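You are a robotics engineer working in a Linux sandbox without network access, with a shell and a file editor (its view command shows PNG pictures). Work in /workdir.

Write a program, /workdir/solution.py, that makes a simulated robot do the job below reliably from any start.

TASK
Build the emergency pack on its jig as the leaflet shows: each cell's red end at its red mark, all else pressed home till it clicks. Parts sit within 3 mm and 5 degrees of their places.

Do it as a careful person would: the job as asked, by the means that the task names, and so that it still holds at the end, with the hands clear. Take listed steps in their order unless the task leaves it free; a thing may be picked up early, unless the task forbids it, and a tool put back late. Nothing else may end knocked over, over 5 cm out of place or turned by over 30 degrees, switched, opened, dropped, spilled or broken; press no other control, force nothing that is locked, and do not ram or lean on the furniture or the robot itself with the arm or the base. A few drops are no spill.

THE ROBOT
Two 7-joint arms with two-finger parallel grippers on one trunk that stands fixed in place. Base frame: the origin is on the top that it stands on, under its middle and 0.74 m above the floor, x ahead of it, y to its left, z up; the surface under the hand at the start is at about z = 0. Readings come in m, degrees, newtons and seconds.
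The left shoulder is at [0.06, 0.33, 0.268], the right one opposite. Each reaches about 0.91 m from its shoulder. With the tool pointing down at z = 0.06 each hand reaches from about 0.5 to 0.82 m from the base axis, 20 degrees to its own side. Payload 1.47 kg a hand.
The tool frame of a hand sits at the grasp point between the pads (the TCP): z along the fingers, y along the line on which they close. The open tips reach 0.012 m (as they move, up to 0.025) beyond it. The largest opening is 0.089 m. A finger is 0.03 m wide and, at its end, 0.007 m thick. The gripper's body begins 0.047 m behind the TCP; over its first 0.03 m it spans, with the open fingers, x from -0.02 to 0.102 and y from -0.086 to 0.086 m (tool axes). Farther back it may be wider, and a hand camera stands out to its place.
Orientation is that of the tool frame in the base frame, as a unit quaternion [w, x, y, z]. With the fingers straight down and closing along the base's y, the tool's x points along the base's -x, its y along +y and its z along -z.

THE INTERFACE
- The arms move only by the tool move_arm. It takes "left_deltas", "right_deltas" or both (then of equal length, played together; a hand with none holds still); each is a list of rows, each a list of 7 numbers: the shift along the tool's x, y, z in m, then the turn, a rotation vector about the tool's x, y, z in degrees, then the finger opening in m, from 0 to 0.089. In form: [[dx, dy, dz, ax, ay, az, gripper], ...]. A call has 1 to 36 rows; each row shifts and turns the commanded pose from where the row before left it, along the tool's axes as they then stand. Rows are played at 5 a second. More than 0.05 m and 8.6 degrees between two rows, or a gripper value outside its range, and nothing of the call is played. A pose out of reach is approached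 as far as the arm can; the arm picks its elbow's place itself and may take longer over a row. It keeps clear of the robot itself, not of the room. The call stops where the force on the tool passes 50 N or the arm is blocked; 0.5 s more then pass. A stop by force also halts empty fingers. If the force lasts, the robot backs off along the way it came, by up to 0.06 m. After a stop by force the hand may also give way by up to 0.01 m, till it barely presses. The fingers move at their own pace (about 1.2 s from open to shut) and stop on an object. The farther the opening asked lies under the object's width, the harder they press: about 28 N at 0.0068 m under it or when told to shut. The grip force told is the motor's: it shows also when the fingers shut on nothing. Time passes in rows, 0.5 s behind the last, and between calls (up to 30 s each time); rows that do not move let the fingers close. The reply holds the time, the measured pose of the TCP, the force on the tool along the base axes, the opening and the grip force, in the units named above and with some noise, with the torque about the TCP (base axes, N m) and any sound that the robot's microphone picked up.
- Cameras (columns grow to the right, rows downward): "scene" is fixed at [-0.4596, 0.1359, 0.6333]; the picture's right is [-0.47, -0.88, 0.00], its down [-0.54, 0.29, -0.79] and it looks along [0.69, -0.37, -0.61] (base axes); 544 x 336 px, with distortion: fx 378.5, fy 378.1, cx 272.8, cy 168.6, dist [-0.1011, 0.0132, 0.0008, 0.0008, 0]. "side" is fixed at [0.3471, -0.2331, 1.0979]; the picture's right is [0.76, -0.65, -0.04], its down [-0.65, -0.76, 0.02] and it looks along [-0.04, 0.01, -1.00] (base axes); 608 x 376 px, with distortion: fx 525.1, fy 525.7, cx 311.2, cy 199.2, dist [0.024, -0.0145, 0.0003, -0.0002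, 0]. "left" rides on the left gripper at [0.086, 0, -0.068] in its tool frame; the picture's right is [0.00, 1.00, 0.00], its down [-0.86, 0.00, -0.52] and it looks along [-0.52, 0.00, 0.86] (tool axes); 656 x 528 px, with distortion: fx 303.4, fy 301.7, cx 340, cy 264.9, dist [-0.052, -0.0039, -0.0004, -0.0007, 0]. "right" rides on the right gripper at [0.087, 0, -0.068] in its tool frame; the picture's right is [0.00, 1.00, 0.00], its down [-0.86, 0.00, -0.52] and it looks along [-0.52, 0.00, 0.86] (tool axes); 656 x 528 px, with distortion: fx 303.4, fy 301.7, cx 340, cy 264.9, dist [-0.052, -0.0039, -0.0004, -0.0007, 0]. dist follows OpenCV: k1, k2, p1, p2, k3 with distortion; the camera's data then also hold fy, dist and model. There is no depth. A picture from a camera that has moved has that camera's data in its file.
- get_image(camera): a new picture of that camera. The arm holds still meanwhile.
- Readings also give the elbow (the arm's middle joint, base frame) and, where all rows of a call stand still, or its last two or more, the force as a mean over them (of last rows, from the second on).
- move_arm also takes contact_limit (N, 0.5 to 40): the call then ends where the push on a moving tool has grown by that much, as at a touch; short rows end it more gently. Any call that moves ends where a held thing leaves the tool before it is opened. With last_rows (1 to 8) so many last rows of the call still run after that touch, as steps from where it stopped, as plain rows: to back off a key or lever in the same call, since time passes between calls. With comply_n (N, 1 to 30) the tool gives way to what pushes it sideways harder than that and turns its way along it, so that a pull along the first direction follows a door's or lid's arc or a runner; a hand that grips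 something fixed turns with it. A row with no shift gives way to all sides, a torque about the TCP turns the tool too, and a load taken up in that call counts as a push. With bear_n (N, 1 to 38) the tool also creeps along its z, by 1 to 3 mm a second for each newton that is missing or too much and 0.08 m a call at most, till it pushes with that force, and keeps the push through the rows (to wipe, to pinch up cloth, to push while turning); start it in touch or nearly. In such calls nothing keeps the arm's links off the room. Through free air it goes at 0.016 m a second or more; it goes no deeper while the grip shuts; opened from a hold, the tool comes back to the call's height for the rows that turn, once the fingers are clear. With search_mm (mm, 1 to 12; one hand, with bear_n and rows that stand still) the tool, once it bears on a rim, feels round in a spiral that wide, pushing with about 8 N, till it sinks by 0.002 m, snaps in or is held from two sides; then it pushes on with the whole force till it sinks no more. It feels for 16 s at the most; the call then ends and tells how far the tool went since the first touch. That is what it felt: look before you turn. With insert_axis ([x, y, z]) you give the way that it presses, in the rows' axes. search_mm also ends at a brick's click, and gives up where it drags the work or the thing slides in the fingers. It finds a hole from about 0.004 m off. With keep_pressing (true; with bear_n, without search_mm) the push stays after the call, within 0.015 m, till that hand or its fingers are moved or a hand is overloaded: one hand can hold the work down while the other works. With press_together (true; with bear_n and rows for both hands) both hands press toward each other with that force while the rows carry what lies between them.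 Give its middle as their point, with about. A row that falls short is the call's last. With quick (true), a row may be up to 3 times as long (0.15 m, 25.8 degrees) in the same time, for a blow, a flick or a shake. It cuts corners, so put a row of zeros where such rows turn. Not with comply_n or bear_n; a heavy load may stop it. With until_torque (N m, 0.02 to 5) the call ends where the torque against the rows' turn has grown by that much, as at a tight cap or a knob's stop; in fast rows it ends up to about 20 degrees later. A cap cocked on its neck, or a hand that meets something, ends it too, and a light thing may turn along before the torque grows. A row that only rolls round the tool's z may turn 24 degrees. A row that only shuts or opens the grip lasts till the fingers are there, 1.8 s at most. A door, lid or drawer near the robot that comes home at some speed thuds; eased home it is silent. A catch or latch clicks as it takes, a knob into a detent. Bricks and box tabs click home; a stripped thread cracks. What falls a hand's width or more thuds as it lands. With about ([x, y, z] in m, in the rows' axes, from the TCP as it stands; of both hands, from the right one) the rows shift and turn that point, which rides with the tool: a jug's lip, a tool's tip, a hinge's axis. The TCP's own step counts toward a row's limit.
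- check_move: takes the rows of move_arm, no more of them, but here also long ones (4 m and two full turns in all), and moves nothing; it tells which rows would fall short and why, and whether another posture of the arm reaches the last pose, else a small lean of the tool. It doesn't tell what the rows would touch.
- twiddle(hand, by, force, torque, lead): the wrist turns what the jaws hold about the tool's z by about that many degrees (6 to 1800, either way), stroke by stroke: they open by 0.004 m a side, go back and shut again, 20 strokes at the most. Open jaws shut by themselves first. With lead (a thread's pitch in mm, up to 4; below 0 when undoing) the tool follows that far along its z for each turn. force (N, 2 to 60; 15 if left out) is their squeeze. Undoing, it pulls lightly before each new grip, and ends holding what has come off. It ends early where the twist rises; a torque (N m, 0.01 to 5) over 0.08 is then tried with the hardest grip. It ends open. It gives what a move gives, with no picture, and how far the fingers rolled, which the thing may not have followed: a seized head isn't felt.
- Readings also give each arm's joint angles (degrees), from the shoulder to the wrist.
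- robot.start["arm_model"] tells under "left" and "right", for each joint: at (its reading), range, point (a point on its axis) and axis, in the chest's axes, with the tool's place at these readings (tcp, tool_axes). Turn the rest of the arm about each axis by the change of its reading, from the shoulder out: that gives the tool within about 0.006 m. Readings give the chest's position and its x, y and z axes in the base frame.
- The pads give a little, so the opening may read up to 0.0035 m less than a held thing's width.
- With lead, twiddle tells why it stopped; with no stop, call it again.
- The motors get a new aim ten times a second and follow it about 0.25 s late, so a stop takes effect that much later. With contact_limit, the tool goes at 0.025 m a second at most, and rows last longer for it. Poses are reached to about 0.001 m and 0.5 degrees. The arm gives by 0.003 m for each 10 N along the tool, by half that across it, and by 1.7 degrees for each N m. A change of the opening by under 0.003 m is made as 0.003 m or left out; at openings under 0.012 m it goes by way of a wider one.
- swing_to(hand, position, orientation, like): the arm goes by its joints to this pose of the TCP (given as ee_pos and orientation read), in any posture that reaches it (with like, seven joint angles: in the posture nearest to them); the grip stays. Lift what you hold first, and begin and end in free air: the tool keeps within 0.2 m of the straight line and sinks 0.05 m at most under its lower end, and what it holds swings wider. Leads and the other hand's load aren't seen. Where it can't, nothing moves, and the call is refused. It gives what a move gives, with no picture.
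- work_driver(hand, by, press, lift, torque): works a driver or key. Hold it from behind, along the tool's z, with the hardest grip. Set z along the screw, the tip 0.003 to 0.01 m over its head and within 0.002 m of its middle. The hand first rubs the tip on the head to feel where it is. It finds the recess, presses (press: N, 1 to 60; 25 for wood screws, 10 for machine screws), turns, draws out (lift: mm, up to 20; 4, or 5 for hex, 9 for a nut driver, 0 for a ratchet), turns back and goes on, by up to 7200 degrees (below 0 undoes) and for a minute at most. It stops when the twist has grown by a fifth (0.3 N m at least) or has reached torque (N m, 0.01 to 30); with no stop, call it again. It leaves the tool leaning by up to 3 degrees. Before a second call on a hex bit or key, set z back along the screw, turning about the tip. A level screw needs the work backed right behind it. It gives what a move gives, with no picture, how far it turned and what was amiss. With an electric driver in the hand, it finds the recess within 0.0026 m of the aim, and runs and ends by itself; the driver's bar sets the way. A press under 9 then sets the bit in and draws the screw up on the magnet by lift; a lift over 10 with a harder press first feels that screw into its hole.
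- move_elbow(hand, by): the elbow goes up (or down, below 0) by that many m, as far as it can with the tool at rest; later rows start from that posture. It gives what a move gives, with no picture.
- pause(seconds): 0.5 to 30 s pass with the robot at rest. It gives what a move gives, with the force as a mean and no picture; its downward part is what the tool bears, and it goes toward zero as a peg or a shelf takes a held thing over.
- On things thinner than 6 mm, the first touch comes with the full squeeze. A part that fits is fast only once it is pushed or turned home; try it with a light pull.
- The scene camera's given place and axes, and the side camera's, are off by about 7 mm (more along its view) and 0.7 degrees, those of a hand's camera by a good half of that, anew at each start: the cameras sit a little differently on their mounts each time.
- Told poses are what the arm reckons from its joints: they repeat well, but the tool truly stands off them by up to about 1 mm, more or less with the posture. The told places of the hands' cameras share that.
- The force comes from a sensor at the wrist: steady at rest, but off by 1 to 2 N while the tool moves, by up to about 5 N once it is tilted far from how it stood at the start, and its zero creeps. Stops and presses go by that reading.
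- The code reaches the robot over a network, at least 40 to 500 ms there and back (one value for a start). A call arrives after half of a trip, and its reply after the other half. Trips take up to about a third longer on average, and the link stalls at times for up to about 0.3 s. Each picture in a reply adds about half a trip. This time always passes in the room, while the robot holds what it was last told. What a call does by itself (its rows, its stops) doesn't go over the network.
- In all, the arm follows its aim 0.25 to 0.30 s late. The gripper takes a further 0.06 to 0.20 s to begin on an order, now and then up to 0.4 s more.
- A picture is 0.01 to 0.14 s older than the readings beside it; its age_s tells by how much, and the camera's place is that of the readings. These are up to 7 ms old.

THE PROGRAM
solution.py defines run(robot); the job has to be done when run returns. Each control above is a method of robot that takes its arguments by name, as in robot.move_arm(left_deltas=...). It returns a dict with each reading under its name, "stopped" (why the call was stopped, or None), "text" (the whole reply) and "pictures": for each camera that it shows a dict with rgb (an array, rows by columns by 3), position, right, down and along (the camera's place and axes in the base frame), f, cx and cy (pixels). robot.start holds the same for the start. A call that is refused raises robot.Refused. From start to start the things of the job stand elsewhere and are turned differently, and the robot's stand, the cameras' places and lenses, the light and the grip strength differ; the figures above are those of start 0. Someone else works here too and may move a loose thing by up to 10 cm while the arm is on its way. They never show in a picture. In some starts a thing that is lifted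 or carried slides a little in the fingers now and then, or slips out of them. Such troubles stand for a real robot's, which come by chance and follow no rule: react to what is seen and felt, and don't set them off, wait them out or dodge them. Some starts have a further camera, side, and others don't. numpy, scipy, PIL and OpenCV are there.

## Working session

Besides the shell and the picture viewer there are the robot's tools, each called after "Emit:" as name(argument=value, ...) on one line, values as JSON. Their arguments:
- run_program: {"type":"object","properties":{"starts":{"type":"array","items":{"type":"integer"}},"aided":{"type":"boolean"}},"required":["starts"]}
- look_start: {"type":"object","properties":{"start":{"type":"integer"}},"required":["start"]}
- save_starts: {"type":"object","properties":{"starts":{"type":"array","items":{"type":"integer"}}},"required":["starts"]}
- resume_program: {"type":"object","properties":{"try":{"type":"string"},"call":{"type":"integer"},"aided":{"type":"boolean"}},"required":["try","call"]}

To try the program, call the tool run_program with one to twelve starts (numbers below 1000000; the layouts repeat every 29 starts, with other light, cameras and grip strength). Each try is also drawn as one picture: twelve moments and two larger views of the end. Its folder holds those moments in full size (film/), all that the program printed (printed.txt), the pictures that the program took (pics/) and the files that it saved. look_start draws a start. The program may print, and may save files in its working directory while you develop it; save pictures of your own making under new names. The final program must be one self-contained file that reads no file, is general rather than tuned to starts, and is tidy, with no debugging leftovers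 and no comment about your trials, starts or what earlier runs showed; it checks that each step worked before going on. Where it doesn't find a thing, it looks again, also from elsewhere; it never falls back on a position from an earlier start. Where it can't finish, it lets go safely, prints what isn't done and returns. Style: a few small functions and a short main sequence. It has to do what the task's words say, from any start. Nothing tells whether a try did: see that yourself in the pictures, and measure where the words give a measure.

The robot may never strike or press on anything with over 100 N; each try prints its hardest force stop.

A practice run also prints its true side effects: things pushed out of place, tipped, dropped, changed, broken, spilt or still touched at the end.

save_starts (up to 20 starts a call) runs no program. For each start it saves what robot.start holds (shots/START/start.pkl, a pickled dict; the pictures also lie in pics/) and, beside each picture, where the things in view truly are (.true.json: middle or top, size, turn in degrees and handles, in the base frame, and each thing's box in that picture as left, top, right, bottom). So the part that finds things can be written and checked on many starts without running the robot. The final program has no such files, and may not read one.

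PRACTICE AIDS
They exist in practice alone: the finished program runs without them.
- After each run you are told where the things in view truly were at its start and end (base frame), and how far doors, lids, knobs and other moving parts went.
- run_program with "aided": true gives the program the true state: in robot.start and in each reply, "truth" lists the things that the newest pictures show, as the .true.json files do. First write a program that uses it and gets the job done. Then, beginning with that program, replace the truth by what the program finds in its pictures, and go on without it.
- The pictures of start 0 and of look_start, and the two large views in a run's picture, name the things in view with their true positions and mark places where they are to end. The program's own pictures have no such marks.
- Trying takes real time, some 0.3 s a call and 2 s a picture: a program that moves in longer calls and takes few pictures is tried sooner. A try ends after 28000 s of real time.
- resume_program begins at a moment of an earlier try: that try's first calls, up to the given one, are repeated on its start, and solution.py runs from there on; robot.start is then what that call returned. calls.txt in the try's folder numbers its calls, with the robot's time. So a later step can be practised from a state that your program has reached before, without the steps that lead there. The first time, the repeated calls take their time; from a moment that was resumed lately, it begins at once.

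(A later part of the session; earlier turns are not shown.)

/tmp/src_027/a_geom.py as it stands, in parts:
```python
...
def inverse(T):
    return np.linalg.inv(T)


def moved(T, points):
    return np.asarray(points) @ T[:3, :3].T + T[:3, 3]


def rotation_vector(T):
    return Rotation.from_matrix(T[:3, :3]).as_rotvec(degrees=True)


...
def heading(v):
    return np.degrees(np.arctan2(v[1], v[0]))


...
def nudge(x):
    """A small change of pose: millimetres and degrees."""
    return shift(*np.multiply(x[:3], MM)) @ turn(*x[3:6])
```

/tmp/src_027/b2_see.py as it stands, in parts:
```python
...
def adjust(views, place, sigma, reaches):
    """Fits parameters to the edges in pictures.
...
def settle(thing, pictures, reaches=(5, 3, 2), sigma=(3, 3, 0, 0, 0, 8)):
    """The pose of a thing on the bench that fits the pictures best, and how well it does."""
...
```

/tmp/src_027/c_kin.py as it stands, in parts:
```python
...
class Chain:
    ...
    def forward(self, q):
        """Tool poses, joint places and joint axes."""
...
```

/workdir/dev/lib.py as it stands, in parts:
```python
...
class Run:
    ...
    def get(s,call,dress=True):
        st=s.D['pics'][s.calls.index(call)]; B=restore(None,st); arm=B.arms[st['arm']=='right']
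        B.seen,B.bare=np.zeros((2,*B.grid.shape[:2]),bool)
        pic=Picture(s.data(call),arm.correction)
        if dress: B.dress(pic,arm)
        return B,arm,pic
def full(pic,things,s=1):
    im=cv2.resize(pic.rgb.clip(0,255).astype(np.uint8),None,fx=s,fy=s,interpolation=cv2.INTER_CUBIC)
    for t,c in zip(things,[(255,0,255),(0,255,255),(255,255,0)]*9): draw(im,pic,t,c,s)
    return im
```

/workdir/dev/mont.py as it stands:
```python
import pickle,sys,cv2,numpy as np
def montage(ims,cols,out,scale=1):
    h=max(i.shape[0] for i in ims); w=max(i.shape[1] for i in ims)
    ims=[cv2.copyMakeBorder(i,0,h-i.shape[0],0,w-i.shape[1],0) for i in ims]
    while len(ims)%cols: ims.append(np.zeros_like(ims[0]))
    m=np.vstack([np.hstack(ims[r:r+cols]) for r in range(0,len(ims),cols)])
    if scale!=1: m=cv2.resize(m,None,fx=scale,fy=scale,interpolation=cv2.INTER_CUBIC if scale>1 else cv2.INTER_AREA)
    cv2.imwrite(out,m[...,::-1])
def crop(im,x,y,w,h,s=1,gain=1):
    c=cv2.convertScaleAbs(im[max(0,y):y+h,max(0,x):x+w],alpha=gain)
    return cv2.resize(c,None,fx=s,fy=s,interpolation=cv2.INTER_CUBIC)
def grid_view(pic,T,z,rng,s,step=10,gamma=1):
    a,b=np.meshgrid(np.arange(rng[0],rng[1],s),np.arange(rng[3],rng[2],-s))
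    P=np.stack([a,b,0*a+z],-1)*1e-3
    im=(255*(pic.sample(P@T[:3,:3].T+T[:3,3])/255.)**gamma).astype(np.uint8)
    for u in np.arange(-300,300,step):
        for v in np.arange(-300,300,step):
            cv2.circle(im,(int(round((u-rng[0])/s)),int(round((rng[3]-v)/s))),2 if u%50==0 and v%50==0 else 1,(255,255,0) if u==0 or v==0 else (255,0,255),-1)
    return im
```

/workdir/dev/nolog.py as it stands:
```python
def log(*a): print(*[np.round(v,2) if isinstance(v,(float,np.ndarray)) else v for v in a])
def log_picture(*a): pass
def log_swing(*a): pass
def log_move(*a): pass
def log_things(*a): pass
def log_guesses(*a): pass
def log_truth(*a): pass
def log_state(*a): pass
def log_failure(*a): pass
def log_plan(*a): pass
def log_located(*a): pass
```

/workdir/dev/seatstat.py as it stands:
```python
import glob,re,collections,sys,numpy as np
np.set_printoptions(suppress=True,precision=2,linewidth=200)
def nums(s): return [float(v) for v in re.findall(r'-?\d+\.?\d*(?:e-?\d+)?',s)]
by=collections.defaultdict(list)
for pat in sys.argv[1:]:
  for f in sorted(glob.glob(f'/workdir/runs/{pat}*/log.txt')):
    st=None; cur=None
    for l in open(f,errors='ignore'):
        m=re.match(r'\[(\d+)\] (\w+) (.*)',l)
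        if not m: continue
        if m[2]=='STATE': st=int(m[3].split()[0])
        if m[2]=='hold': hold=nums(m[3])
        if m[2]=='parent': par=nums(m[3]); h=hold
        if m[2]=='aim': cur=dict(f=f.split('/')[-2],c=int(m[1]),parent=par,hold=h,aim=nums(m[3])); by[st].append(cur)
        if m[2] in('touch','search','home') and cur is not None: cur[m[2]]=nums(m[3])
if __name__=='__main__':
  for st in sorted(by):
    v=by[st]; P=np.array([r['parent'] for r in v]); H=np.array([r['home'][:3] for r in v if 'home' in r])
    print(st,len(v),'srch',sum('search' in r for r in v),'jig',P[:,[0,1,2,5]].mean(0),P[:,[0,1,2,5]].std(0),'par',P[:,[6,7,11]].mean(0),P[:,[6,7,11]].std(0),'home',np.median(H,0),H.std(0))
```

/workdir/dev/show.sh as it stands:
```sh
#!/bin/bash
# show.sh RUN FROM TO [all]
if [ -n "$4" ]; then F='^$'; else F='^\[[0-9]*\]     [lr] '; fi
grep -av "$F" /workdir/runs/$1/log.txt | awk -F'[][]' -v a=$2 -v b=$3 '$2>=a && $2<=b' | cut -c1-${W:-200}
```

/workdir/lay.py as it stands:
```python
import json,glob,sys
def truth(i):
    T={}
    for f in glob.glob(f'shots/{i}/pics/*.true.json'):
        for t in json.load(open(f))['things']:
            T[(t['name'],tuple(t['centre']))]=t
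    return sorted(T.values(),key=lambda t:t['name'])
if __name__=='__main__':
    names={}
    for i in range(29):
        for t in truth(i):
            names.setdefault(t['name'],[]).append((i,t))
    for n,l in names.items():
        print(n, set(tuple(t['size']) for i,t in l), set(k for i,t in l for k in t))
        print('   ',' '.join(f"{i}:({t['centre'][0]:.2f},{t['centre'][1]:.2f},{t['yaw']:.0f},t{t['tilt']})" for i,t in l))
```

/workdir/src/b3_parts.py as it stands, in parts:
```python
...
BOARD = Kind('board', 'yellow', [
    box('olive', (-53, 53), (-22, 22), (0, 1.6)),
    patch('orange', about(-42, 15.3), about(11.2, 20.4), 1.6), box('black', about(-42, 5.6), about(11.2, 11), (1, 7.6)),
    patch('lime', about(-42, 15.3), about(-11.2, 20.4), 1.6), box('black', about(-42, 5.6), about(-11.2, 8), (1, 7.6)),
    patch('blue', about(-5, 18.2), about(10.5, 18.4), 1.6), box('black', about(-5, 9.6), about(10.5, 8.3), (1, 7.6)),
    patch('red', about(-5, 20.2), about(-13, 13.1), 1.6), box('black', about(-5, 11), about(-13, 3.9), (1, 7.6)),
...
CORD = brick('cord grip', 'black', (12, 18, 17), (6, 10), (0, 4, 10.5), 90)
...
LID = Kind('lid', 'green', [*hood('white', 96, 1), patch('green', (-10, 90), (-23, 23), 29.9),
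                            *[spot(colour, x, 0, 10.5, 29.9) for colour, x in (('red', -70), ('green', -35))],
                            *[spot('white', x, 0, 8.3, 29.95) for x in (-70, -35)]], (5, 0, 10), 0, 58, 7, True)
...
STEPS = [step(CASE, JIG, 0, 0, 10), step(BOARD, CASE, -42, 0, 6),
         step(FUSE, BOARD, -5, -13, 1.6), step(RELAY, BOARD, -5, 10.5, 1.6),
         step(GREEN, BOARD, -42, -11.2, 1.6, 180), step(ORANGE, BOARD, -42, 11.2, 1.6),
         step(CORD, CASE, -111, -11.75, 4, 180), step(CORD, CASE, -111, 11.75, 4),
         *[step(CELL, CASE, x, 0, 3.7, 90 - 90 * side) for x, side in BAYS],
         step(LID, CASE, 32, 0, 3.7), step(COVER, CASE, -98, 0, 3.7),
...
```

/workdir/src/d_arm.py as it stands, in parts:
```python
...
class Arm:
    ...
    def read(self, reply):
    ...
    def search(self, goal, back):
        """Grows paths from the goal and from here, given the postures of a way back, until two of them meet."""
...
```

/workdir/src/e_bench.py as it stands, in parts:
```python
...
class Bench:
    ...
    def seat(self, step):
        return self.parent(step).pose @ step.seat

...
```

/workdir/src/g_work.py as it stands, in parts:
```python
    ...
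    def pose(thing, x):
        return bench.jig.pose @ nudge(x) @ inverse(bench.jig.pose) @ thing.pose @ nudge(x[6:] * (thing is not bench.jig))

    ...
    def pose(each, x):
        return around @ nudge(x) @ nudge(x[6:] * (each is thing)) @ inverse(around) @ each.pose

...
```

```bash
cd /workdir && ./r <<'E'
import sys; sys.argv=['x','024','027','029','030']
from lib import *
import seatstat
np.set_printoptions(suppress=True,precision=2,linewidth=200)
RR={}
for st,v in sorted(seatstat.by.items()):
    out=[]
    for r in v:
        end=r.get('home') or (r.get('touch') if STEPS[st].kind is CORD and 'search' not in r else None)
        if end is None or abs(end[2])>4 : continue
        if r['f'] not in RR: RR[r['f']]=Run(r['f'][:3],r['f'].split('start')[1])
        R=RR[r['f']]; c=max(c for c in R.calls if c<=r['c']); s=R.D['pics'][R.calls.index(c)]
        a=s['arms'][s['arm']=='right']; J=s['jig'][1]
        Rr=J[:3,:3].T@a['pose'][:3,:3]
        x=np.array(r['parent'][:12]); p=STEPS[st].seat[:3,3]
        par=(moved(nudge(x[6:]),p)-p)*1e3
        pj=p+(STEPS[1].seat[:3,3] if STEPS[st].parent is BOARD else STEPS[11].seat[:3,3] if STEPS[st].parent is LID else 0)
        jig=(moved(nudge(x[:6]),pj)-pj)*1e3
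        out.append([*(Rr@end[:3])[:2],*par[:2],*jig[:2],round(heading(Rr[:,0])/90)*90%360])
    o=np.array(out)
    print(st,STEPS[st].kind.name,len(o),'faces',collections.Counter(o[:,6].astype(int).tolist()))
    print('    err now',o[:,:2].mean(0),o[:,:2].std(0),' jig only',(o[:,:2]+o[:,2:4]).mean(0),(o[:,:2]+o[:,2:4]).std(0),' blind',(o[:,:2]+o[:,2:4]+o[:,4:6]).mean(0),(o[:,:2]+o[:,2:4]+o[:,4:6]).std(0))
E
```

```text
0 case 17 faces Counter({0: 11, 180: 6})
    err now [-0.19  0.2 ] [0.71 0.38]  jig only [-0.19  0.2 ] [0.71 0.38]  blind [-0.19  0.28] [0.71 0.42]
1 board 17 faces Counter({0: 9, 180: 8})
    err now [0.63 0.75] [0.94 0.68]  jig only [0.64 0.58] [0.9 0.6]  blind [0.57 0.69] [0.85 0.62]
2 fuse 17 faces Counter({0: 11, 180: 6})
    err now [0.32 0.54] [0.85 0.63]  jig only [ 0.05 -0.09] [0.94 0.54]  blind [-0.3  -0.24] [1.02 0.5 ]
3 relay 18 faces Counter({90: 10, 270: 8})
    err now [0.3  0.57] [0.51 0.72]  jig only [0.09 0.09] [0.49 0.79]  blind [-0.16  0.1 ] [0.78 0.88]
4 green terminal 18 faces Counter({90: 12, 270: 6})
    err now [-0.01  0.42] [0.71 0.8 ]  jig only [-0.04  0.18] [0.5  0.59]  blind [0.14 0.09] [0.93 0.76]
5 orange terminal 18 faces Counter({90: 11, 270: 7})
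    err now [0.16 0.64] [0.59 0.7 ]  jig only [0.19 0.18] [0.61 0.45]  blind [0.37 0.24] [0.68 0.6 ]
6 cord grip 16 faces Counter({90: 11, 270: 5})
    err now [0.16 0.09] [0.4  0.65]  jig only [ 0.27 -0.04] [0.38 0.49]  blind [ 0.32 -0.16] [0.52 0.57]
7 cord grip 16 faces Counter({90: 13, 270: 3})
    err now [-0.03  0.94] [0.34 1.07]  jig only [0.11 0.2 ] [0.34 0.77]  blind [0.14 0.35] [0.54 0.72]
8 cell 17 faces Counter({0: 15, 180: 2})
    err now [0.29 0.75] [0.5 0.6]  jig only [0.23 0.69] [0.62 0.53]  blind [0.23 0.62] [0.72 0.54]
9 cell 18 faces Counter({180: 12, 0: 6})
    err now [0.54 1.01] [0.78 0.6 ]  jig only [-0.02  0.95] [0.59 0.68]  blind [-0.07  0.53] [0.93 1.05]
10 cell 16 faces Counter({0: 14, 180: 2})
    err now [0.72 0.91] [0.46 0.22]  jig only [-0.36  0.71] [0.45 0.32]  blind [-0.53  0.51] [0.42 0.6 ]
11 lid 18 faces Counter({0: 10, 180: 8})
    err now [0.29 0.13] [0.99 0.39]  jig only [-0.03  0.09] [1.04 0.4 ]  blind [-0.04  0.06] [1.06 0.51]
12 cover 14 faces Counter({180: 8, 0: 6})
    err now [-0.18  0.1 ] [0.61 0.64]  jig only [ 0.28 -0.16] [0.53 0.55]  blind [ 0.1  -0.21] [0.52 0.61]
13 lens 14 faces Counter({180: 9, 0: 5})
    err now [-0.27  0.07] [0.54 0.42]  jig only [-0.28 -0.09] [0.5  0.38]  blind [-0.32 -0.2 ] [0.65 0.45]
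14 button 14 faces Counter({180: 8, 0: 6})
    err now [-0.13  0.06] [0.52 0.39]  jig only [-0.07 -0.24] [0.53 0.42]  blind [-0.16 -0.35] [0.65 0.56]
```

```bash
cd /workdir && grep -a "calibrated" runs/030*/log.txt | cut -c1-220; W=180 dev/show.sh 030_start7 296 400 | grep -v stray; W=180 dev/show.sh 030_start7 318 336 all | grep -a '     [lr] '
```

```text
runs/030_start13/log.txt:[33] calibrated [-0.67  0.52  0.    0.    0.   -0.09 -0.29 -0.02 -3.02  0.23 -0.06  0.04 -5.19 -0.74  4.79 -0.21  0.56 -0.46] 0.83
runs/030_start16/log.txt:[32] calibrated [  5.53   3.39   0.     0.     0.     0.75   1.71  -1.98 -10.32   0.63   0.53  -0.19   4.04  -3.19  -6.82   0.21   0.45  -0.12] 0.91
runs/030_start17/log.txt:[31] calibrated [ 3.1   4.96  0.    0.    0.    0.8   3.08 -0.42 -9.68  0.16  0.5   0.01  3.34 -1.47 -3.4   0.37  0.56 -0.23] 0.94
runs/030_start18/log.txt:[27] calibrated [ 1.42 -0.82  0.    0.    0.    0.58  1.37  0.88  0.73 -0.32  0.13 -0.1   4.34  1.45  8.14  0.32  0.22 -0.02] 0.9
runs/030_start3/log.txt:[27] calibrated [-1.31 -0.05  0.    0.    0.    0.13 -4.21  4.05  3.31  0.35  0.09 -0.26 -0.34 -2.04  1.7   0.08  0.22 -0.26] 0.83
runs/030_start7/log.txt:[31] calibrated [ 1.31 -0.43  0.    0.    0.    0.31 -2.41  2.37  2.06 -0.59  0.05  0.16 -0.25 -0.53  2.9   0.01  0.48  0.08] 0.74
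[296] things cell(224,-276,0.66) oran(235,-151,0.89) cord(265,-301,0.54)
[296] guess oran:1.97/1/0 oran:1.31/-1/-160 oran:0.97/0/110 oran:0.95/0/-159
[296] plan orange terminal seat left 0.0 at [ 235.33 -150.37    8.02] pitch -0.0 
[301] over orange terminal [2.2  0.86] 0.55 [0.73]
[302] truth orange mains terminal [-3.96 -2.09 -0.03] yaw 110.0 111.15 tilt 0
[308] hold [-0.24  1.61  7.09] [-0.    0.    0.02] 0.42
[308] parent [ 1.21  0.18  0.08 -0.08  0.03  0.04 -0.04 -0.61  0.01  0.    0.    0.14] 0.79
[310] hold [ 0.05  0.11 -0.04] [-0.    0.   -0.11] 0.53
[310] parent [ 1.22  0.08 -0.03 -0.17  0.05  0.06 -0.08 -0.7  -0.01  0.    0.    0.2 ] 0.81
[312] aim [ 0.21 -0.4  -8.58] [-0.2   0.12 -0.01]
[313] touch [ 0.13  0.2  -0.08]
[314] press 17 [ 1.32  0.87 -0.08] [ 0.02 -0.01 -0.01]
[315] press 24 [ 1.32  0.87 -0.08] [-0.09  0.11 -0.01]
[316] press 30 [2.14 0.97 0.51] [-0.42  0.25 -0.01]
[317] press 36 [2.33 0.85 1.51] [-0.65  0.37 -0.01]
[318] home [ 0.94 -0.7   1.72] [-0.76  0.38 -0.12]
[320] hold [-0.07  0.14 -0.17] [ 0.   -0.    0.05] 0.48
[320] engaged [-2.62  1.01 -2.11]
[327] top touch [ 0.29  0.11 -7.28]
[328] press 12 [ 0.84  0.45 -7.08] [-0.24 -0.1   0.22]
[329] press 20 [ 0.95  0.53 -6.88] [-0.01 -0.11  0.22]
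[330] press 26 [ 1.33  0.39 -6.58] [-0.31 -1.36  0.22]
[331] press 32 [ 1.76  0.54 -6.38] [-0.03 -2.41  0.33]
[332] press 38 [ 2.36  0.57 -6.18] [-0.34 -3.77  0.45]
[333] top height 6.38
[336] FAILURE 2 the orange terminal is not home
[343] located orange terminal [369.26  35.43  21.61] from seat [-17.71 -14.04   3.34] [  96.95  -36.79 -103.87] 0.74 False
[343] truth orange mains terminal [ 0.74 -0.43  2.39] yaw 175.0 170.32 tilt 128
[343] plan orange terminal move left 0.78 at [369.26  35.43  21.61] pitch -40.0 [254.   -40.95  10.68]
[346] over orange terminal [1.82 6.86] 0.21 [0.25]
[347] truth orange mains terminal [-1.5   0.98  2.39] yaw 175.0 163.45 tilt 128
[350] FAILURE 3 the orange terminal slipped out of the fingers
[359] located orange terminal [369.56  33.54  21.62] from seat [-23.94 -19.59   9.57] [-99.18 100.84  42.48] 0.86 False
[359] truth orange mains terminal [-0.56  1.46  2.38] yaw 172.0 172.15 tilt 132
[359] plan orange terminal move left 0.77 at [369.56  33.54  21.62] pitch 20.0 [241.62 -59.34  15.31]
[363] over orange terminal [2.07 0.18] 0.77 [0.16]
[364] truth orange mains terminal [1.33 0.63 2.38] yaw 172.0 172.34 tilt 132
[367] FAILURE 4 the orange terminal slipped out of the fingers
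[377] located orange terminal [370.04  31.35  21.12] from seat [-21.98 -18.06   9.8 ] [-102.9   106.33   35.47] 0.9 False
[377] truth orange mains terminal [-1.04  2.65  2.88] yaw 172.0 171.57 tilt 129
[377] plan orange terminal move left 0.74 at [370.04  31.35  21.12] pitch -20.0 [245.11  65.98  16.2 ]
[381] over orange terminal [5.26 0.91] 0.64 [0.16]
[383] over orange terminal [0.35 0.55] 0.59 [0.14]
[384] truth orange mains terminal [-1.66 -2.8   2.88] yaw 172.0 171.92 tilt 129
[318]     l 8 [-0.   -0.01  0.4 ] {'bear_n': 18} z 53.9 e [-1.4 -1.5 -0.2] F [ 2.  -2.2 17.5] w 12.8 28.3 
[319]     l 8 [-0.   -0.01  0.4 ] {'bear_n': 2} z 53.9 e [-3.7 -0.6 -0.4] F [-0.4 -2.8  2.3] w 12.8 27.8 
[321]     l 1 [0. 0. 0.]  z 52.0 e [-1.2 -1.3  1.9] F [ 0.2 -1.2 -0.1] w 16.0 0.5 
[322]     l 1 [ 4.92  1.84 -2.94]  z 54.7 e [ 0.1 -0.3  0.2] F [ 0.1 -0.9 -0.8] w 16.0 0.1 
[323]     l 3 [  0.03   0.58 -36.  ]  z 90.5 e [-0.2 -0.9  0.4] F [ 0.2 -0.9 -0.6] w 16.0 0.0 
[324]     l 1 [0. 0. 0.]  z 90.6 e [ 0.1 -1.1  0.3] F [ 0.4 -1.  -0.5] w 0.0 21.6 
[326]     l 5 [ 0.  -0.  16.6] {'contact_limit': 5} z 66.2 e [ 0.  -0.3  0.3] F [ 0.3 -1.  -0.2] w 0.0 22.1 
[327]     l 14 [ 0.  -0.  13.4] {'contact_limit': 3} z 64.4 e [  0.3   0.1 -11.3] F [ 0.2 -1.   0.2] w 0.0 22.0 stopped in row 6 (left hand): touch
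[328]     l 8 [0.  0.  0.4] {'bear_n': 12} z 64.2 e [ 0.5  0.3 -0.2] F [-0.1  0.5 11.5] w 0.0 21.7 
[329]     l 8 [ 0.  -0.   0.4] {'bear_n': 20} z 64.0 e [ 0.1  0.1 -0.2] F [ 0.3  0.6 19.2] w 0.0 21.8 
[330]     l 8 [ 0.  -0.   0.4] {'bear_n': 26} z 63.7 e [ 0.4 -0.1 -0.1] F [-0.9  1.3 27.5] w 0.0 21.6 
[331]     l 8 [ 0.01 -0.    0.4 ] {'bear_n': 32} z 63.5 e [ 0.4  0.2 -0.2] F [ 1.2 -0.2 31.9] w 0.0 21.9 
[332]     l 8 [ 0.02 -0.    0.4 ] {'bear_n': 38} z 63.3 e [ 0.6  0.  -0.2] F [ 1.3 -1.  37.7] w 0.0 21.8 
[333]     l 8 [ 0.03 -0.    0.4 ] {'bear_n': 20} z 63.5 e [-4.4 -0.5 -0.3] F [ 0.9 -3.8 19.7] w 0.0 21.9 
[334]     l 8 [0.03 0.   0.4 ] {'bear_n': 2} z 64.5 e [-2.5 -3.3 -1.2] F [ 0.9 -1.6  2.6] w 0.0 21.6 
[335]     l 3 [ -3.62  -0.29 -35.82]  z 99.1 e [-1.  -0.6  1.5] F [ 0.4 -1.  -0.9] w 0.0 21.9 
[336]     l 1 [0. 0. 0.]  z 98.9 e [-0.9 -0.7  1.7] F [ 0.2 -1.  -0.7] w 24.8 0.2 
```

```bash
cd /workdir && grep -a -A2 "\] over" runs/030_start7/log.txt | grep -a "truth\|     [lr] " | cut -c1-70 | paste - - | awk '{$3="";print}' | cut -c1-12,60-150 | head -24; ./r <<'E'
from lib import *
np.set_printoptions(suppress=True,precision=2,linewidth=200)
R=Run(30,7); cs=[c for c in R.calls if c<=31]; print(cs)
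B1=R.get([c for c in R.calls if c>31][0])[0]
ims=[]
for c in cs:
    B,arm,pic=R.get(c); pic.camera=pic.told@B1.arms[arm.name=='right'].correction; B.jig.pose=B1.jig.pose
    p,s=settle(B.jig,[pic],(2,),(.01,)*6); p2,s2=settle(B.jig,[pic],(10,5,3,2),(5,5,5,1,1,1))
    print(c,arm.name,s,s2,(inverse(B.jig.pose)@p2)[:3,3]*1e3,rotation_vector(inverse(B.jig.pose)@p2))
    if arm.name=='left': ims.append(full(pic,[B.jig]))
montage(ims,3,'/workdir/view/a.png',.8)
E
```

```text
[46] r  [-0. [46] truth white pack case [-1.45 -1.13 0. ] yaw 94.0 94.16 tilt 0
[71] r  [ 0.1 [71] truth charger board [-1.96 -0.86 0.6 ] yaw -14.0 -14.06 tilt 0
[89] r  [-0.0 [89] truth charger board [-1.96 -0.65 0.6 ] yaw -26.0 -25.99 tilt 0
[125] r  [ 0.2 [125] truth red fuse [-1.52 -0.28 0.5 ] yaw 177.0 176.5 tilt 90
[144] r  [ 2 [144] truth red fuse [-1.57 -0.23 0.5 ] yaw -65.0 -65.03 tilt 90
[164] r  [ 0 [164] truth red fuse [-1.19 -1. -0.03] yaw 155.0 -24.64 tilt 0
[189] r  [ 2.3 [189] truth blue relay [-0.82 -1.33 0.62] yaw 50.0 -130.61 tilt 0
[220] l  [ 4.4 - [220] truth green lamp terminal [-1.67 -1.5 0.5 ] yaw 84.0 84.45 til
[246] l  [ 23 - [248] l 1 [ 0.21 0.18 -0. ] z 54.8 e [-0.8 0.1 -0.3] F [ 0. -
[248] truth  til [278] l 1 [ 4.05 2.83 11.34] z 52.7 e [-0.1 0.5 0.2] F [ 0. -
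[280] l  [ 0.1 - [280] truth orange mains terminal [2.73 0.57 0.5 ] yaw -155.0 -154.69
[302] l  [-2 - [302] truth orange mains terminal [-3.96 -2.09 -0.03] yaw 110.0 111.15
[347] l  [9.2 -0 [347] truth orange mains terminal [-1.5 0.98 2.39] yaw 175.0 163.45
[364] l  [-4 - [364] truth orange mains terminal [1.33 0.63 2.38] yaw 172.0 172.34 ti
[382] l  [-0 [384] l 1 [-0.23 -0.18 0.08] z 71.3 e [0.3 0.2 0.4] F [-0.2 -0.7
[384] truth .92 [409] l 1 [ 6.03 3.11 10.81] z 52.6 e [ 0.5 0. -0.1] F [ 0.5 -
[411] l  [ 0 -0.7 [411] truth orange mains terminal [-1.4 -0.52 -0.03] yaw -23.0 -22.15
[439] l  [ 70.6 [441] l 1 [ 0.04 0.5 -0.01] z 52.6 e [ 0.2 -0. 0. ] F [-0.1 -
[441] truth 19 ti [469] l 1 [-0.61 3.27 12. ] z 54.2 e [0. 0.2 0.3] F [ 0. -0.7
[471] l  [-0 - [471] truth orange mains terminal [-1.77 -0.71 -0.03] yaw 174.0 174.58
[492] l  [ 2 - [492] truth orange mains terminal [-2.01 -1.25 0.5 ] yaw -112.0 67.83
[513] l  [ 3- [515] l 1 [ 0.08 0.5 -0. ] z 54.4 e [-0.3 -0.4 0.1] F [ 0. -
[515] truth 119. [546] r 1 [ 6.61 2.67 10.65] z 53.2 e [ 0.4 -0.5 -0.5] F [ 0.6
[548] r  [-1 [548] truth cord grip [-1.92 0.77 -0. ] yaw 92.0 92.39 tilt 90
[6, 9, 11, 13, 15, 21, 24, 27, 29, 31]
6 left 0.9509418394368624 0.9713672871724437 [-0.04  0.47  0.52] [-0.12  0.16 -0.19]
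9 left 0.9308548200087525 0.9697204242859544 [0.43 0.01 0.07] [-0.04 -0.03  0.07]
11 left 0.7700902410341197 0.95655479564753 [ 1.1  -0.41 -0.25] [-0.32  0.15 -0.3 ]
13 left 0.4324922043188204 0.9691625945739314 [-0.62 -2.38 -0.19] [ 0.49 -0.14  0.15]
15 left 0.14908906122974103 0.9721480144193477 [-0.33 -2.61 -1.24] [ 0.12  0.07 -0.14]
21 right 0.9527650904544269 0.9726590457593776 [-0.16  0.36  0.33] [ 0.09  0.11 -0.  ]
24 right 0.9639448719928948 0.978348501440132 [-0.12 -0.31 -0.33] [ 0.    0.15 -0.1 ]
27 right 0.9155983246891348 0.9573989157257956 [ 3.02  0.16 -0.25] [-0.14  0.46 -0.09]
29 right 0.5035098758255888 0.9747069381599138 [-1.44 -0.46  0.74] [0.21 0.38 0.09]
31 right 0.8294608583587164 0.9744528630468364 [-2.7   0.05  0.27] [-0.23  0.22 -0.02]
```

View /workdir/view/a.png

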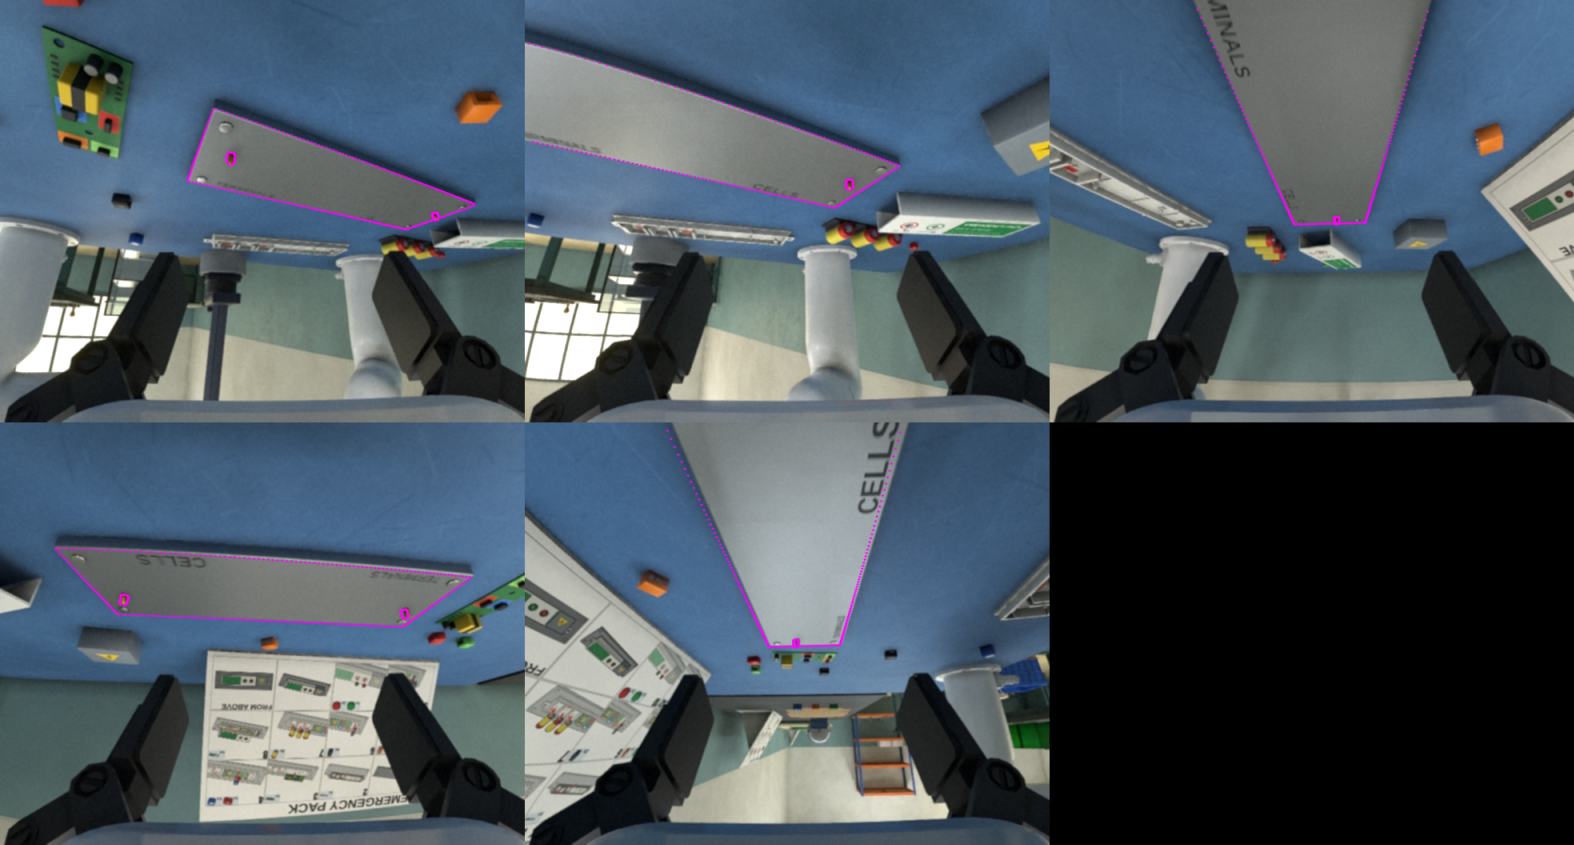

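```bash
cd /workdir && cat > dev/calib.py <<'E'
from lib import *
np.set_printoptions(suppress=True,precision=2,linewidth=220)
def runs(pats):
    for p in pats:
        for d in sorted(glob.glob(f'/workdir/runs/{p}*')):
            n=os.path.basename(d)
            if os.path.exists(d+'/dev.pkl') and b'calibrated' in open(d+'/log.txt','rb').read():
                yield n,Run(n[:3],n.split('start')[1])
def load(R):
    import re
    c0=int(re.search(r'\[(\d+)\] calibrated',open(R.dir+'/log.txt',errors='ignore').read())[1])
    views=[]
    for c in R.calls:
        if c<=c0:
            B,arm,pic=R.get(c)
            if not views: B0=B
            pic.scene=[B0.leaflet,B0.jig]; views.append((int(arm.name=='right'),pic))
    B0.jig.pose=settle(B0.jig,[p for _,p in views],(40,30,20),(20,20,0,0,0,4))[0]
    return B0,views
def joint(B,views,reaches,sig=(4,4,4,.5,.5,.5)):
    def sights(x): return [inverse(p.told@nudge(x[6+6*i:]))@B.jig.pose@nudge(x) for i,p in views]
    x,s=adjust([(p,B.jig) for _,p in views],sights,(5,5,0,0,0,2,*2*sig),reaches)
    each=[adjust([(p,B.jig)],lambda _:[L],(1,),(2,))[1] for (_,p),L in zip(views,sights(x))]
    return x,s,np.array(each)
E
OMP_NUM_THREADS=1 ./r <<'E'
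from calib import *
for n,R in runs(['030','027']):
    B,views=load(R)
    for reaches in ((16,10,5,3,2),(30,30,20,16,10,5,3,2)):
        x,s,each=joint(B,views,reaches); print(n,x[[0,1,5]],x[6:12],x[12:],round(s,2),each.min().round(2))
E
```

```text
030_start13 [-0.67  0.52 -0.09] [-0.29 -0.02 -3.02  0.23 -0.06  0.04] [-5.19 -0.74  4.79 -0.21  0.56 -0.46] 0.83 0.74
030_start13 [-0.67  0.52 -0.09] [-0.27 -0.04 -3.    0.23 -0.06  0.04] [-5.19 -0.73  4.79 -0.21  0.56 -0.46] 0.83 0.74
030_start16 [5.53 3.39 0.75] [  1.71  -1.98 -10.32   0.63   0.53  -0.19] [ 4.04 -3.19 -6.82  0.21  0.45 -0.12] 0.91 0.8
030_start16 [5.53 3.39 0.75] [  1.71  -1.98 -10.31   0.63   0.53  -0.19] [ 4.05 -3.2  -6.81  0.21  0.45 -0.12] 0.91 0.81
030_start17 [3.1  4.96 0.8 ] [ 3.08 -0.42 -9.68  0.16  0.5   0.01] [ 3.34 -1.47 -3.4   0.37  0.56 -0.23] 0.94 0.84
030_start17 [3.1  4.96 0.8 ] [ 3.09 -0.41 -9.67  0.16  0.5   0.01] [ 3.33 -1.47 -3.41  0.37  0.56 -0.23] 0.94 0.84
030_start18 [ 1.42 -0.82  0.58] [ 1.37  0.88  0.73 -0.32  0.13 -0.1 ] [ 4.34  1.45  8.14  0.32  0.22 -0.02] 0.9 0.62
030_start18 [ 1.42 -0.82  0.58] [ 1.38  0.88  0.73 -0.32  0.13 -0.1 ] [ 4.33  1.45  8.14  0.32  0.22 -0.02] 0.9 0.62
030_start3 [-1.31 -0.05  0.13] [-4.21  4.05  3.31  0.35  0.09 -0.26] [-0.34 -2.04  1.7   0.08  0.22 -0.26] 0.83 0.56
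030_start3 [-1.3  -0.05  0.13] [-4.23  4.05  3.3   0.35  0.09 -0.26] [-0.35 -2.03  1.7   0.08  0.22 -0.26] 0.83 0.55
030_start7 [ 1.31 -0.43  0.31] [-2.41  2.37  2.06 -0.59  0.05  0.16] [-0.25 -0.53  2.9   0.01  0.48  0.08] 0.74 0.15
030_start7 [ 1.31 -0.43  0.31] [-2.41  2.37  2.06 -0.59  0.05  0.16] [-0.26 -0.53  2.91  0.01  0.48  0.08] 0.74 0.15
027_start10 [0.96 0.68 0.33] [ 0.54  2.11 -0.44  0.28 -0.05 -0.71] [-2.07 -2.94 -4.05 -0.33  0.16 -0.1 ] 0.87 0.65
027_start10 [0.96 0.68 0.33] [ 0.54  2.11 -0.44  0.28 -0.05 -0.71] [-2.09 -2.92 -4.05 -0.32  0.16 -0.1 ] 0.87 0.65
027_start11 [-0.94  0.15  0.39] [-1.98 -2.2  -1.37 -0.61  0.67  0.09] [ 5.41 -1.09  0.    0.06  0.31 -0.05] 0.82 0.48
027_start11 [-0.94  0.15  0.39] [-2.04 -2.23 -1.39 -0.62  0.68  0.1 ] [ 5.41 -1.09  0.01  0.06  0.31 -0.05] 0.82 0.48
027_start22 [ 2.85 -0.2   0.4 ] [ 0.49 -0.46  9.46  0.07 -0.19 -0.47] [ 6.74 -5.41  2.82  0.07  0.44  0.15] 0.89 0.65
027_start22 [ 2.86 -0.2   0.39] [ 0.49 -0.48  9.46  0.07 -0.19 -0.47] [ 6.74 -5.4   2.85  0.07  0.44  0.15] 0.89 0.66
027_start28 [-1.4  -0.08 -0.08] [-4.24  0.66  8.02  0.09  0.41 -0.11] [-2.82 -3.16  2.    0.45  0.37  0.38] 0.91 0.68
027_start28 [-1.4  -0.08 -0.08] [-4.24  0.64  8.04  0.09  0.41 -0.1 ] [-2.82 -3.17  2.    0.44  0.36  0.38] 0.91 0.68
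027_start5 [ 0.57 -0.42  0.17] [-1.13  1.33 -2.32 -0.05  0.41  0.36] [ 2.48  1.15  1.56 -0.18 -0.24 -0.15] 0.92 0.77
027_start5 [ 0.57 -0.43  0.17] [-1.12  1.33 -2.32 -0.05  0.41  0.36] [ 2.48  1.15  1.56 -0.19 -0.24 -0.15] 0.92 0.77
027_start8 [ 1.26 -0.08  0.54] [ 0.69  1.29 -0.31 -0.    0.44 -0.2 ] [ 0.96 -3.57  7.34  0.03 -0.16  0.19] 0.9 0.74
027_start8 [ 1.25 -0.08  0.54] [ 0.69  1.29 -0.31 -0.    0.44 -0.2 ] [ 0.96 -3.57  7.34  0.03 -0.16  0.19] 0.9 0.74
```

```bash
cd /workdir && cat >> dev/calib.py <<'E'
def general(B,views,mode,reaches=(16,10,5,3,2,2)):
    Q=[p.q for _,p in views]
    def told(x,i,p):
        y=x[18+7*i:25+7*i]
        if mode=='base': return B.jig.pose@nudge(y)@inverse(B.jig.pose)@p.told
        if mode=='joint':
            ch=B.arms[i].chain; return ch.forward(p.q+np.radians(y))[0][0]@inverse(ch.forward(p.q)[0][0])@p.told
        return p.told
    def sights(x): return [inverse(told(x,i,p)@nudge(x[6+6*i:]))@B.jig.pose@nudge(x) for i,p in views]
    sig=(5,5,2*(mode=='z'),.3*(mode=='z'),.3*(mode=='z'),2,*2*(4,4,4,.5,.5,.5),*2*{'base':(1,1,1,.15,.15,.15,0),'joint':(.1,)*7}.get(mode,(0,)*7))
    x,s=adjust([(p,B.jig) for _,p in views],sights,sig,reaches)
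    each=[adjust([(p,B.jig)],lambda _:[L],(1,),(2,))[1] for (_,p),L in zip(views,sights(x))]
    return x,s,np.array(each)
E
sed -i 's/pic.scene=\[B0.leaflet,B0.jig\];/pic.scene=[B0.leaflet,B0.jig]; pic.q=arm.q; pic.age=R.data(c).get("age_s");/' dev/calib.py
OMP_NUM_THREADS=1 ./r <<'E'
from calib import *
for n,R in runs(['030_start7','030_start3','027_start11']):
    B,views=load(R); print(n,[p.age for _,p in views])
    for mode in ('','z','base','joint'):
        x,s,each=general(B,views,mode); print(mode,x[:6],x[6:12],x[12:18],round(s,2),each.round(2)); print('      ',x[18:25],x[25:])
E
```

```text
030_start7 [0.134, 0.127, 0.13, 0.129, 0.115, 0.115, 0.128, 0.108, 0.137, 0.119]
 [ 1.32 -0.43  0.    0.    0.    0.31] [-2.4   2.38  2.05 -0.59  0.05  0.16] [-0.26 -0.52  2.91  0.01  0.49  0.08] 0.74 [0.95 0.93 0.78 0.43 0.15 0.95 0.96 0.91 0.5  0.83]
       [0. 0. 0. 0. 0. 0. 0.] [0. 0. 0. 0. 0. 0. 0.]
z [ 1.19 -0.36 -0.11  0.02  0.2   0.14] [-2.12  3.11  1.99 -0.38  0.05  0.23] [ 0.48 -0.61  3.    0.04  0.28  0.01] 0.77 [0.9  0.78 0.95 0.43 0.03 0.97 0.97 0.95 0.74 0.91]
       [0. 0. 0. 0. 0. 0. 0.] [0. 0. 0. 0. 0. 0. 0.]
base [ 1.06 -1.08  0.    0.    0.    0.29] [-3.84  3.58  3.01 -0.38  0.16  0.3 ] [ 0.21 -0.39  2.93  0.05  0.33 -0.02] 0.92 [0.96 0.96 0.89 0.97 0.82 0.97 0.97 0.91 0.82 0.95]
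       [-0.17  0.85  0.13 -0.12  0.1  -0.06  0.  ] [ 0.13 -0.81 -0.17 -0.1  -0.22  0.05  0.  ]
joint [ 0.94 -2.14  0.    0.    0.    0.36] [-3.87  4.38  2.65 -0.38  0.19  0.28] [-0.21  1.1   2.36  0.16  0.36  0.07] 0.95 [0.96 0.95 0.9  0.97 0.87 0.96 0.96 0.94 0.96 0.98]
       [ 0.1   0.05 -0.1   0.04 -0.01 -0.03 -0.  ] [ 0.15  0.11 -0.    0.13 -0.01 -0.03 -0.01]
030_start3 [0.128, 0.104, 0.115, 0.109, 0.118, 0.096, 0.109, 0.1, 0.123, 0.121]
 [-1.3  -0.05  0.    0.    0.    0.13] [-4.24  4.07  3.3   0.35  0.1  -0.25] [-0.36 -2.03  1.69  0.08  0.22 -0.26] 0.83 [0.95 0.98 0.63 0.55 0.84 0.98 0.96 0.93 0.7  0.86]
       [0. 0. 0. 0. 0. 0. 0.] [0. 0. 0. 0. 0. 0. 0.]
z [-1.25 -0.05  0.52 -0.22 -0.01  0.14] [-4.07  4.06  2.8   0.23  0.07 -0.26] [-0.3  -1.8   1.26  0.02  0.21 -0.24] 0.84 [0.95 0.97 0.69 0.54 0.87 0.98 0.97 0.94 0.75 0.86]
       [0. 0. 0. 0. 0. 0. 0.] [0. 0. 0. 0. 0. 0. 0.]
base [-1.38 -0.28  0.    0.    0.    0.21] [-3.29  3.92  4.32  0.29 -0.12 -0.27] [-1.07 -1.35  0.85  0.19  0.42 -0.22] 0.92 [0.94 0.95 0.87 0.92 0.83 0.97 0.96 0.99 0.9  0.92]
       [0.18 0.55 0.14 0.04 0.05 0.03 0.  ] [-0.12 -0.54 -0.36  0.04  0.12 -0.04  0.  ]
joint [-1.81  0.09  0.    0.    0.    0.25] [-3.38  3.69  4.5   0.18  0.04 -0.25] [-1.01 -1.95  1.13  0.15  0.44 -0.22] 0.95 [0.95 0.96 0.89 0.95 0.92 0.97 0.96 0.99 0.95 0.9 ]
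       [-0.03 -0.05 -0.03  0.01 -0.14 -0.08  0.01] [ 0.06  0.03 -0.03 -0.05  0.1  -0.01 -0.02]
027_start11 [0.049, 0.033, 0.023, 0.042, 0.017, 0.02, 0.045, 0.033, 0.048, 0.045]
 [-1.02  0.15  0.    0.    0.    0.39] [-2.19 -2.32 -1.44 -0.64  0.73  0.11] [ 5.39 -1.1   0.05  0.06  0.31 -0.05] 0.81 [0.47 0.69 0.82 0.95 0.69 0.84 0.91 0.92 0.89 0.91]
       [0. 0. 0. 0. 0. 0. 0.] [0. 0. 0. 0. 0. 0. 0.]
z [-0.96  0.11 -0.23 -0.05 -0.18  0.47] [-0.98 -2.32 -1.06 -0.6   0.45 -0.02] [ 5.08 -0.94  0.01  0.14  0.39  0.  ] 0.84 [0.64 0.81 0.91 0.94 0.7  0.82 0.91 0.88 0.89 0.95]
       [0. 0. 0. 0. 0. 0. 0.] [0. 0. 0. 0. 0. 0. 0.]
base [-0.53  0.1   0.    0.    0.    0.39] [-0.74 -2.57 -1.28 -0.55  0.3   0.03] [ 5.14 -1.05  0.1   0.07  0.36 -0.03] 0.9 [0.87 0.92 0.9  0.97 0.74 0.84 0.91 0.92 0.95 0.92]
       [-0.63  0.07  0.81  0.06  0.17  0.05  0.  ] [ 0.65 -0.07 -0.02  0.05  0.08 -0.06  0.  ]
joint [-1.47  0.35  0.    0.    0.    0.32] [-1.49 -1.36 -2.49 -0.66  0.39  0.08] [ 5.16 -1.2   0.34  0.01  0.46  0.06] 0.92 [0.87 0.93 0.94 0.97 0.89 0.84 0.92 0.96 0.95 0.93]
       [-0.05  0.06  0.05  0.12  0.05  0.    0.01] [-0.12  0.    0.1   0.01  0.11 -0.04 -0.  ]
```

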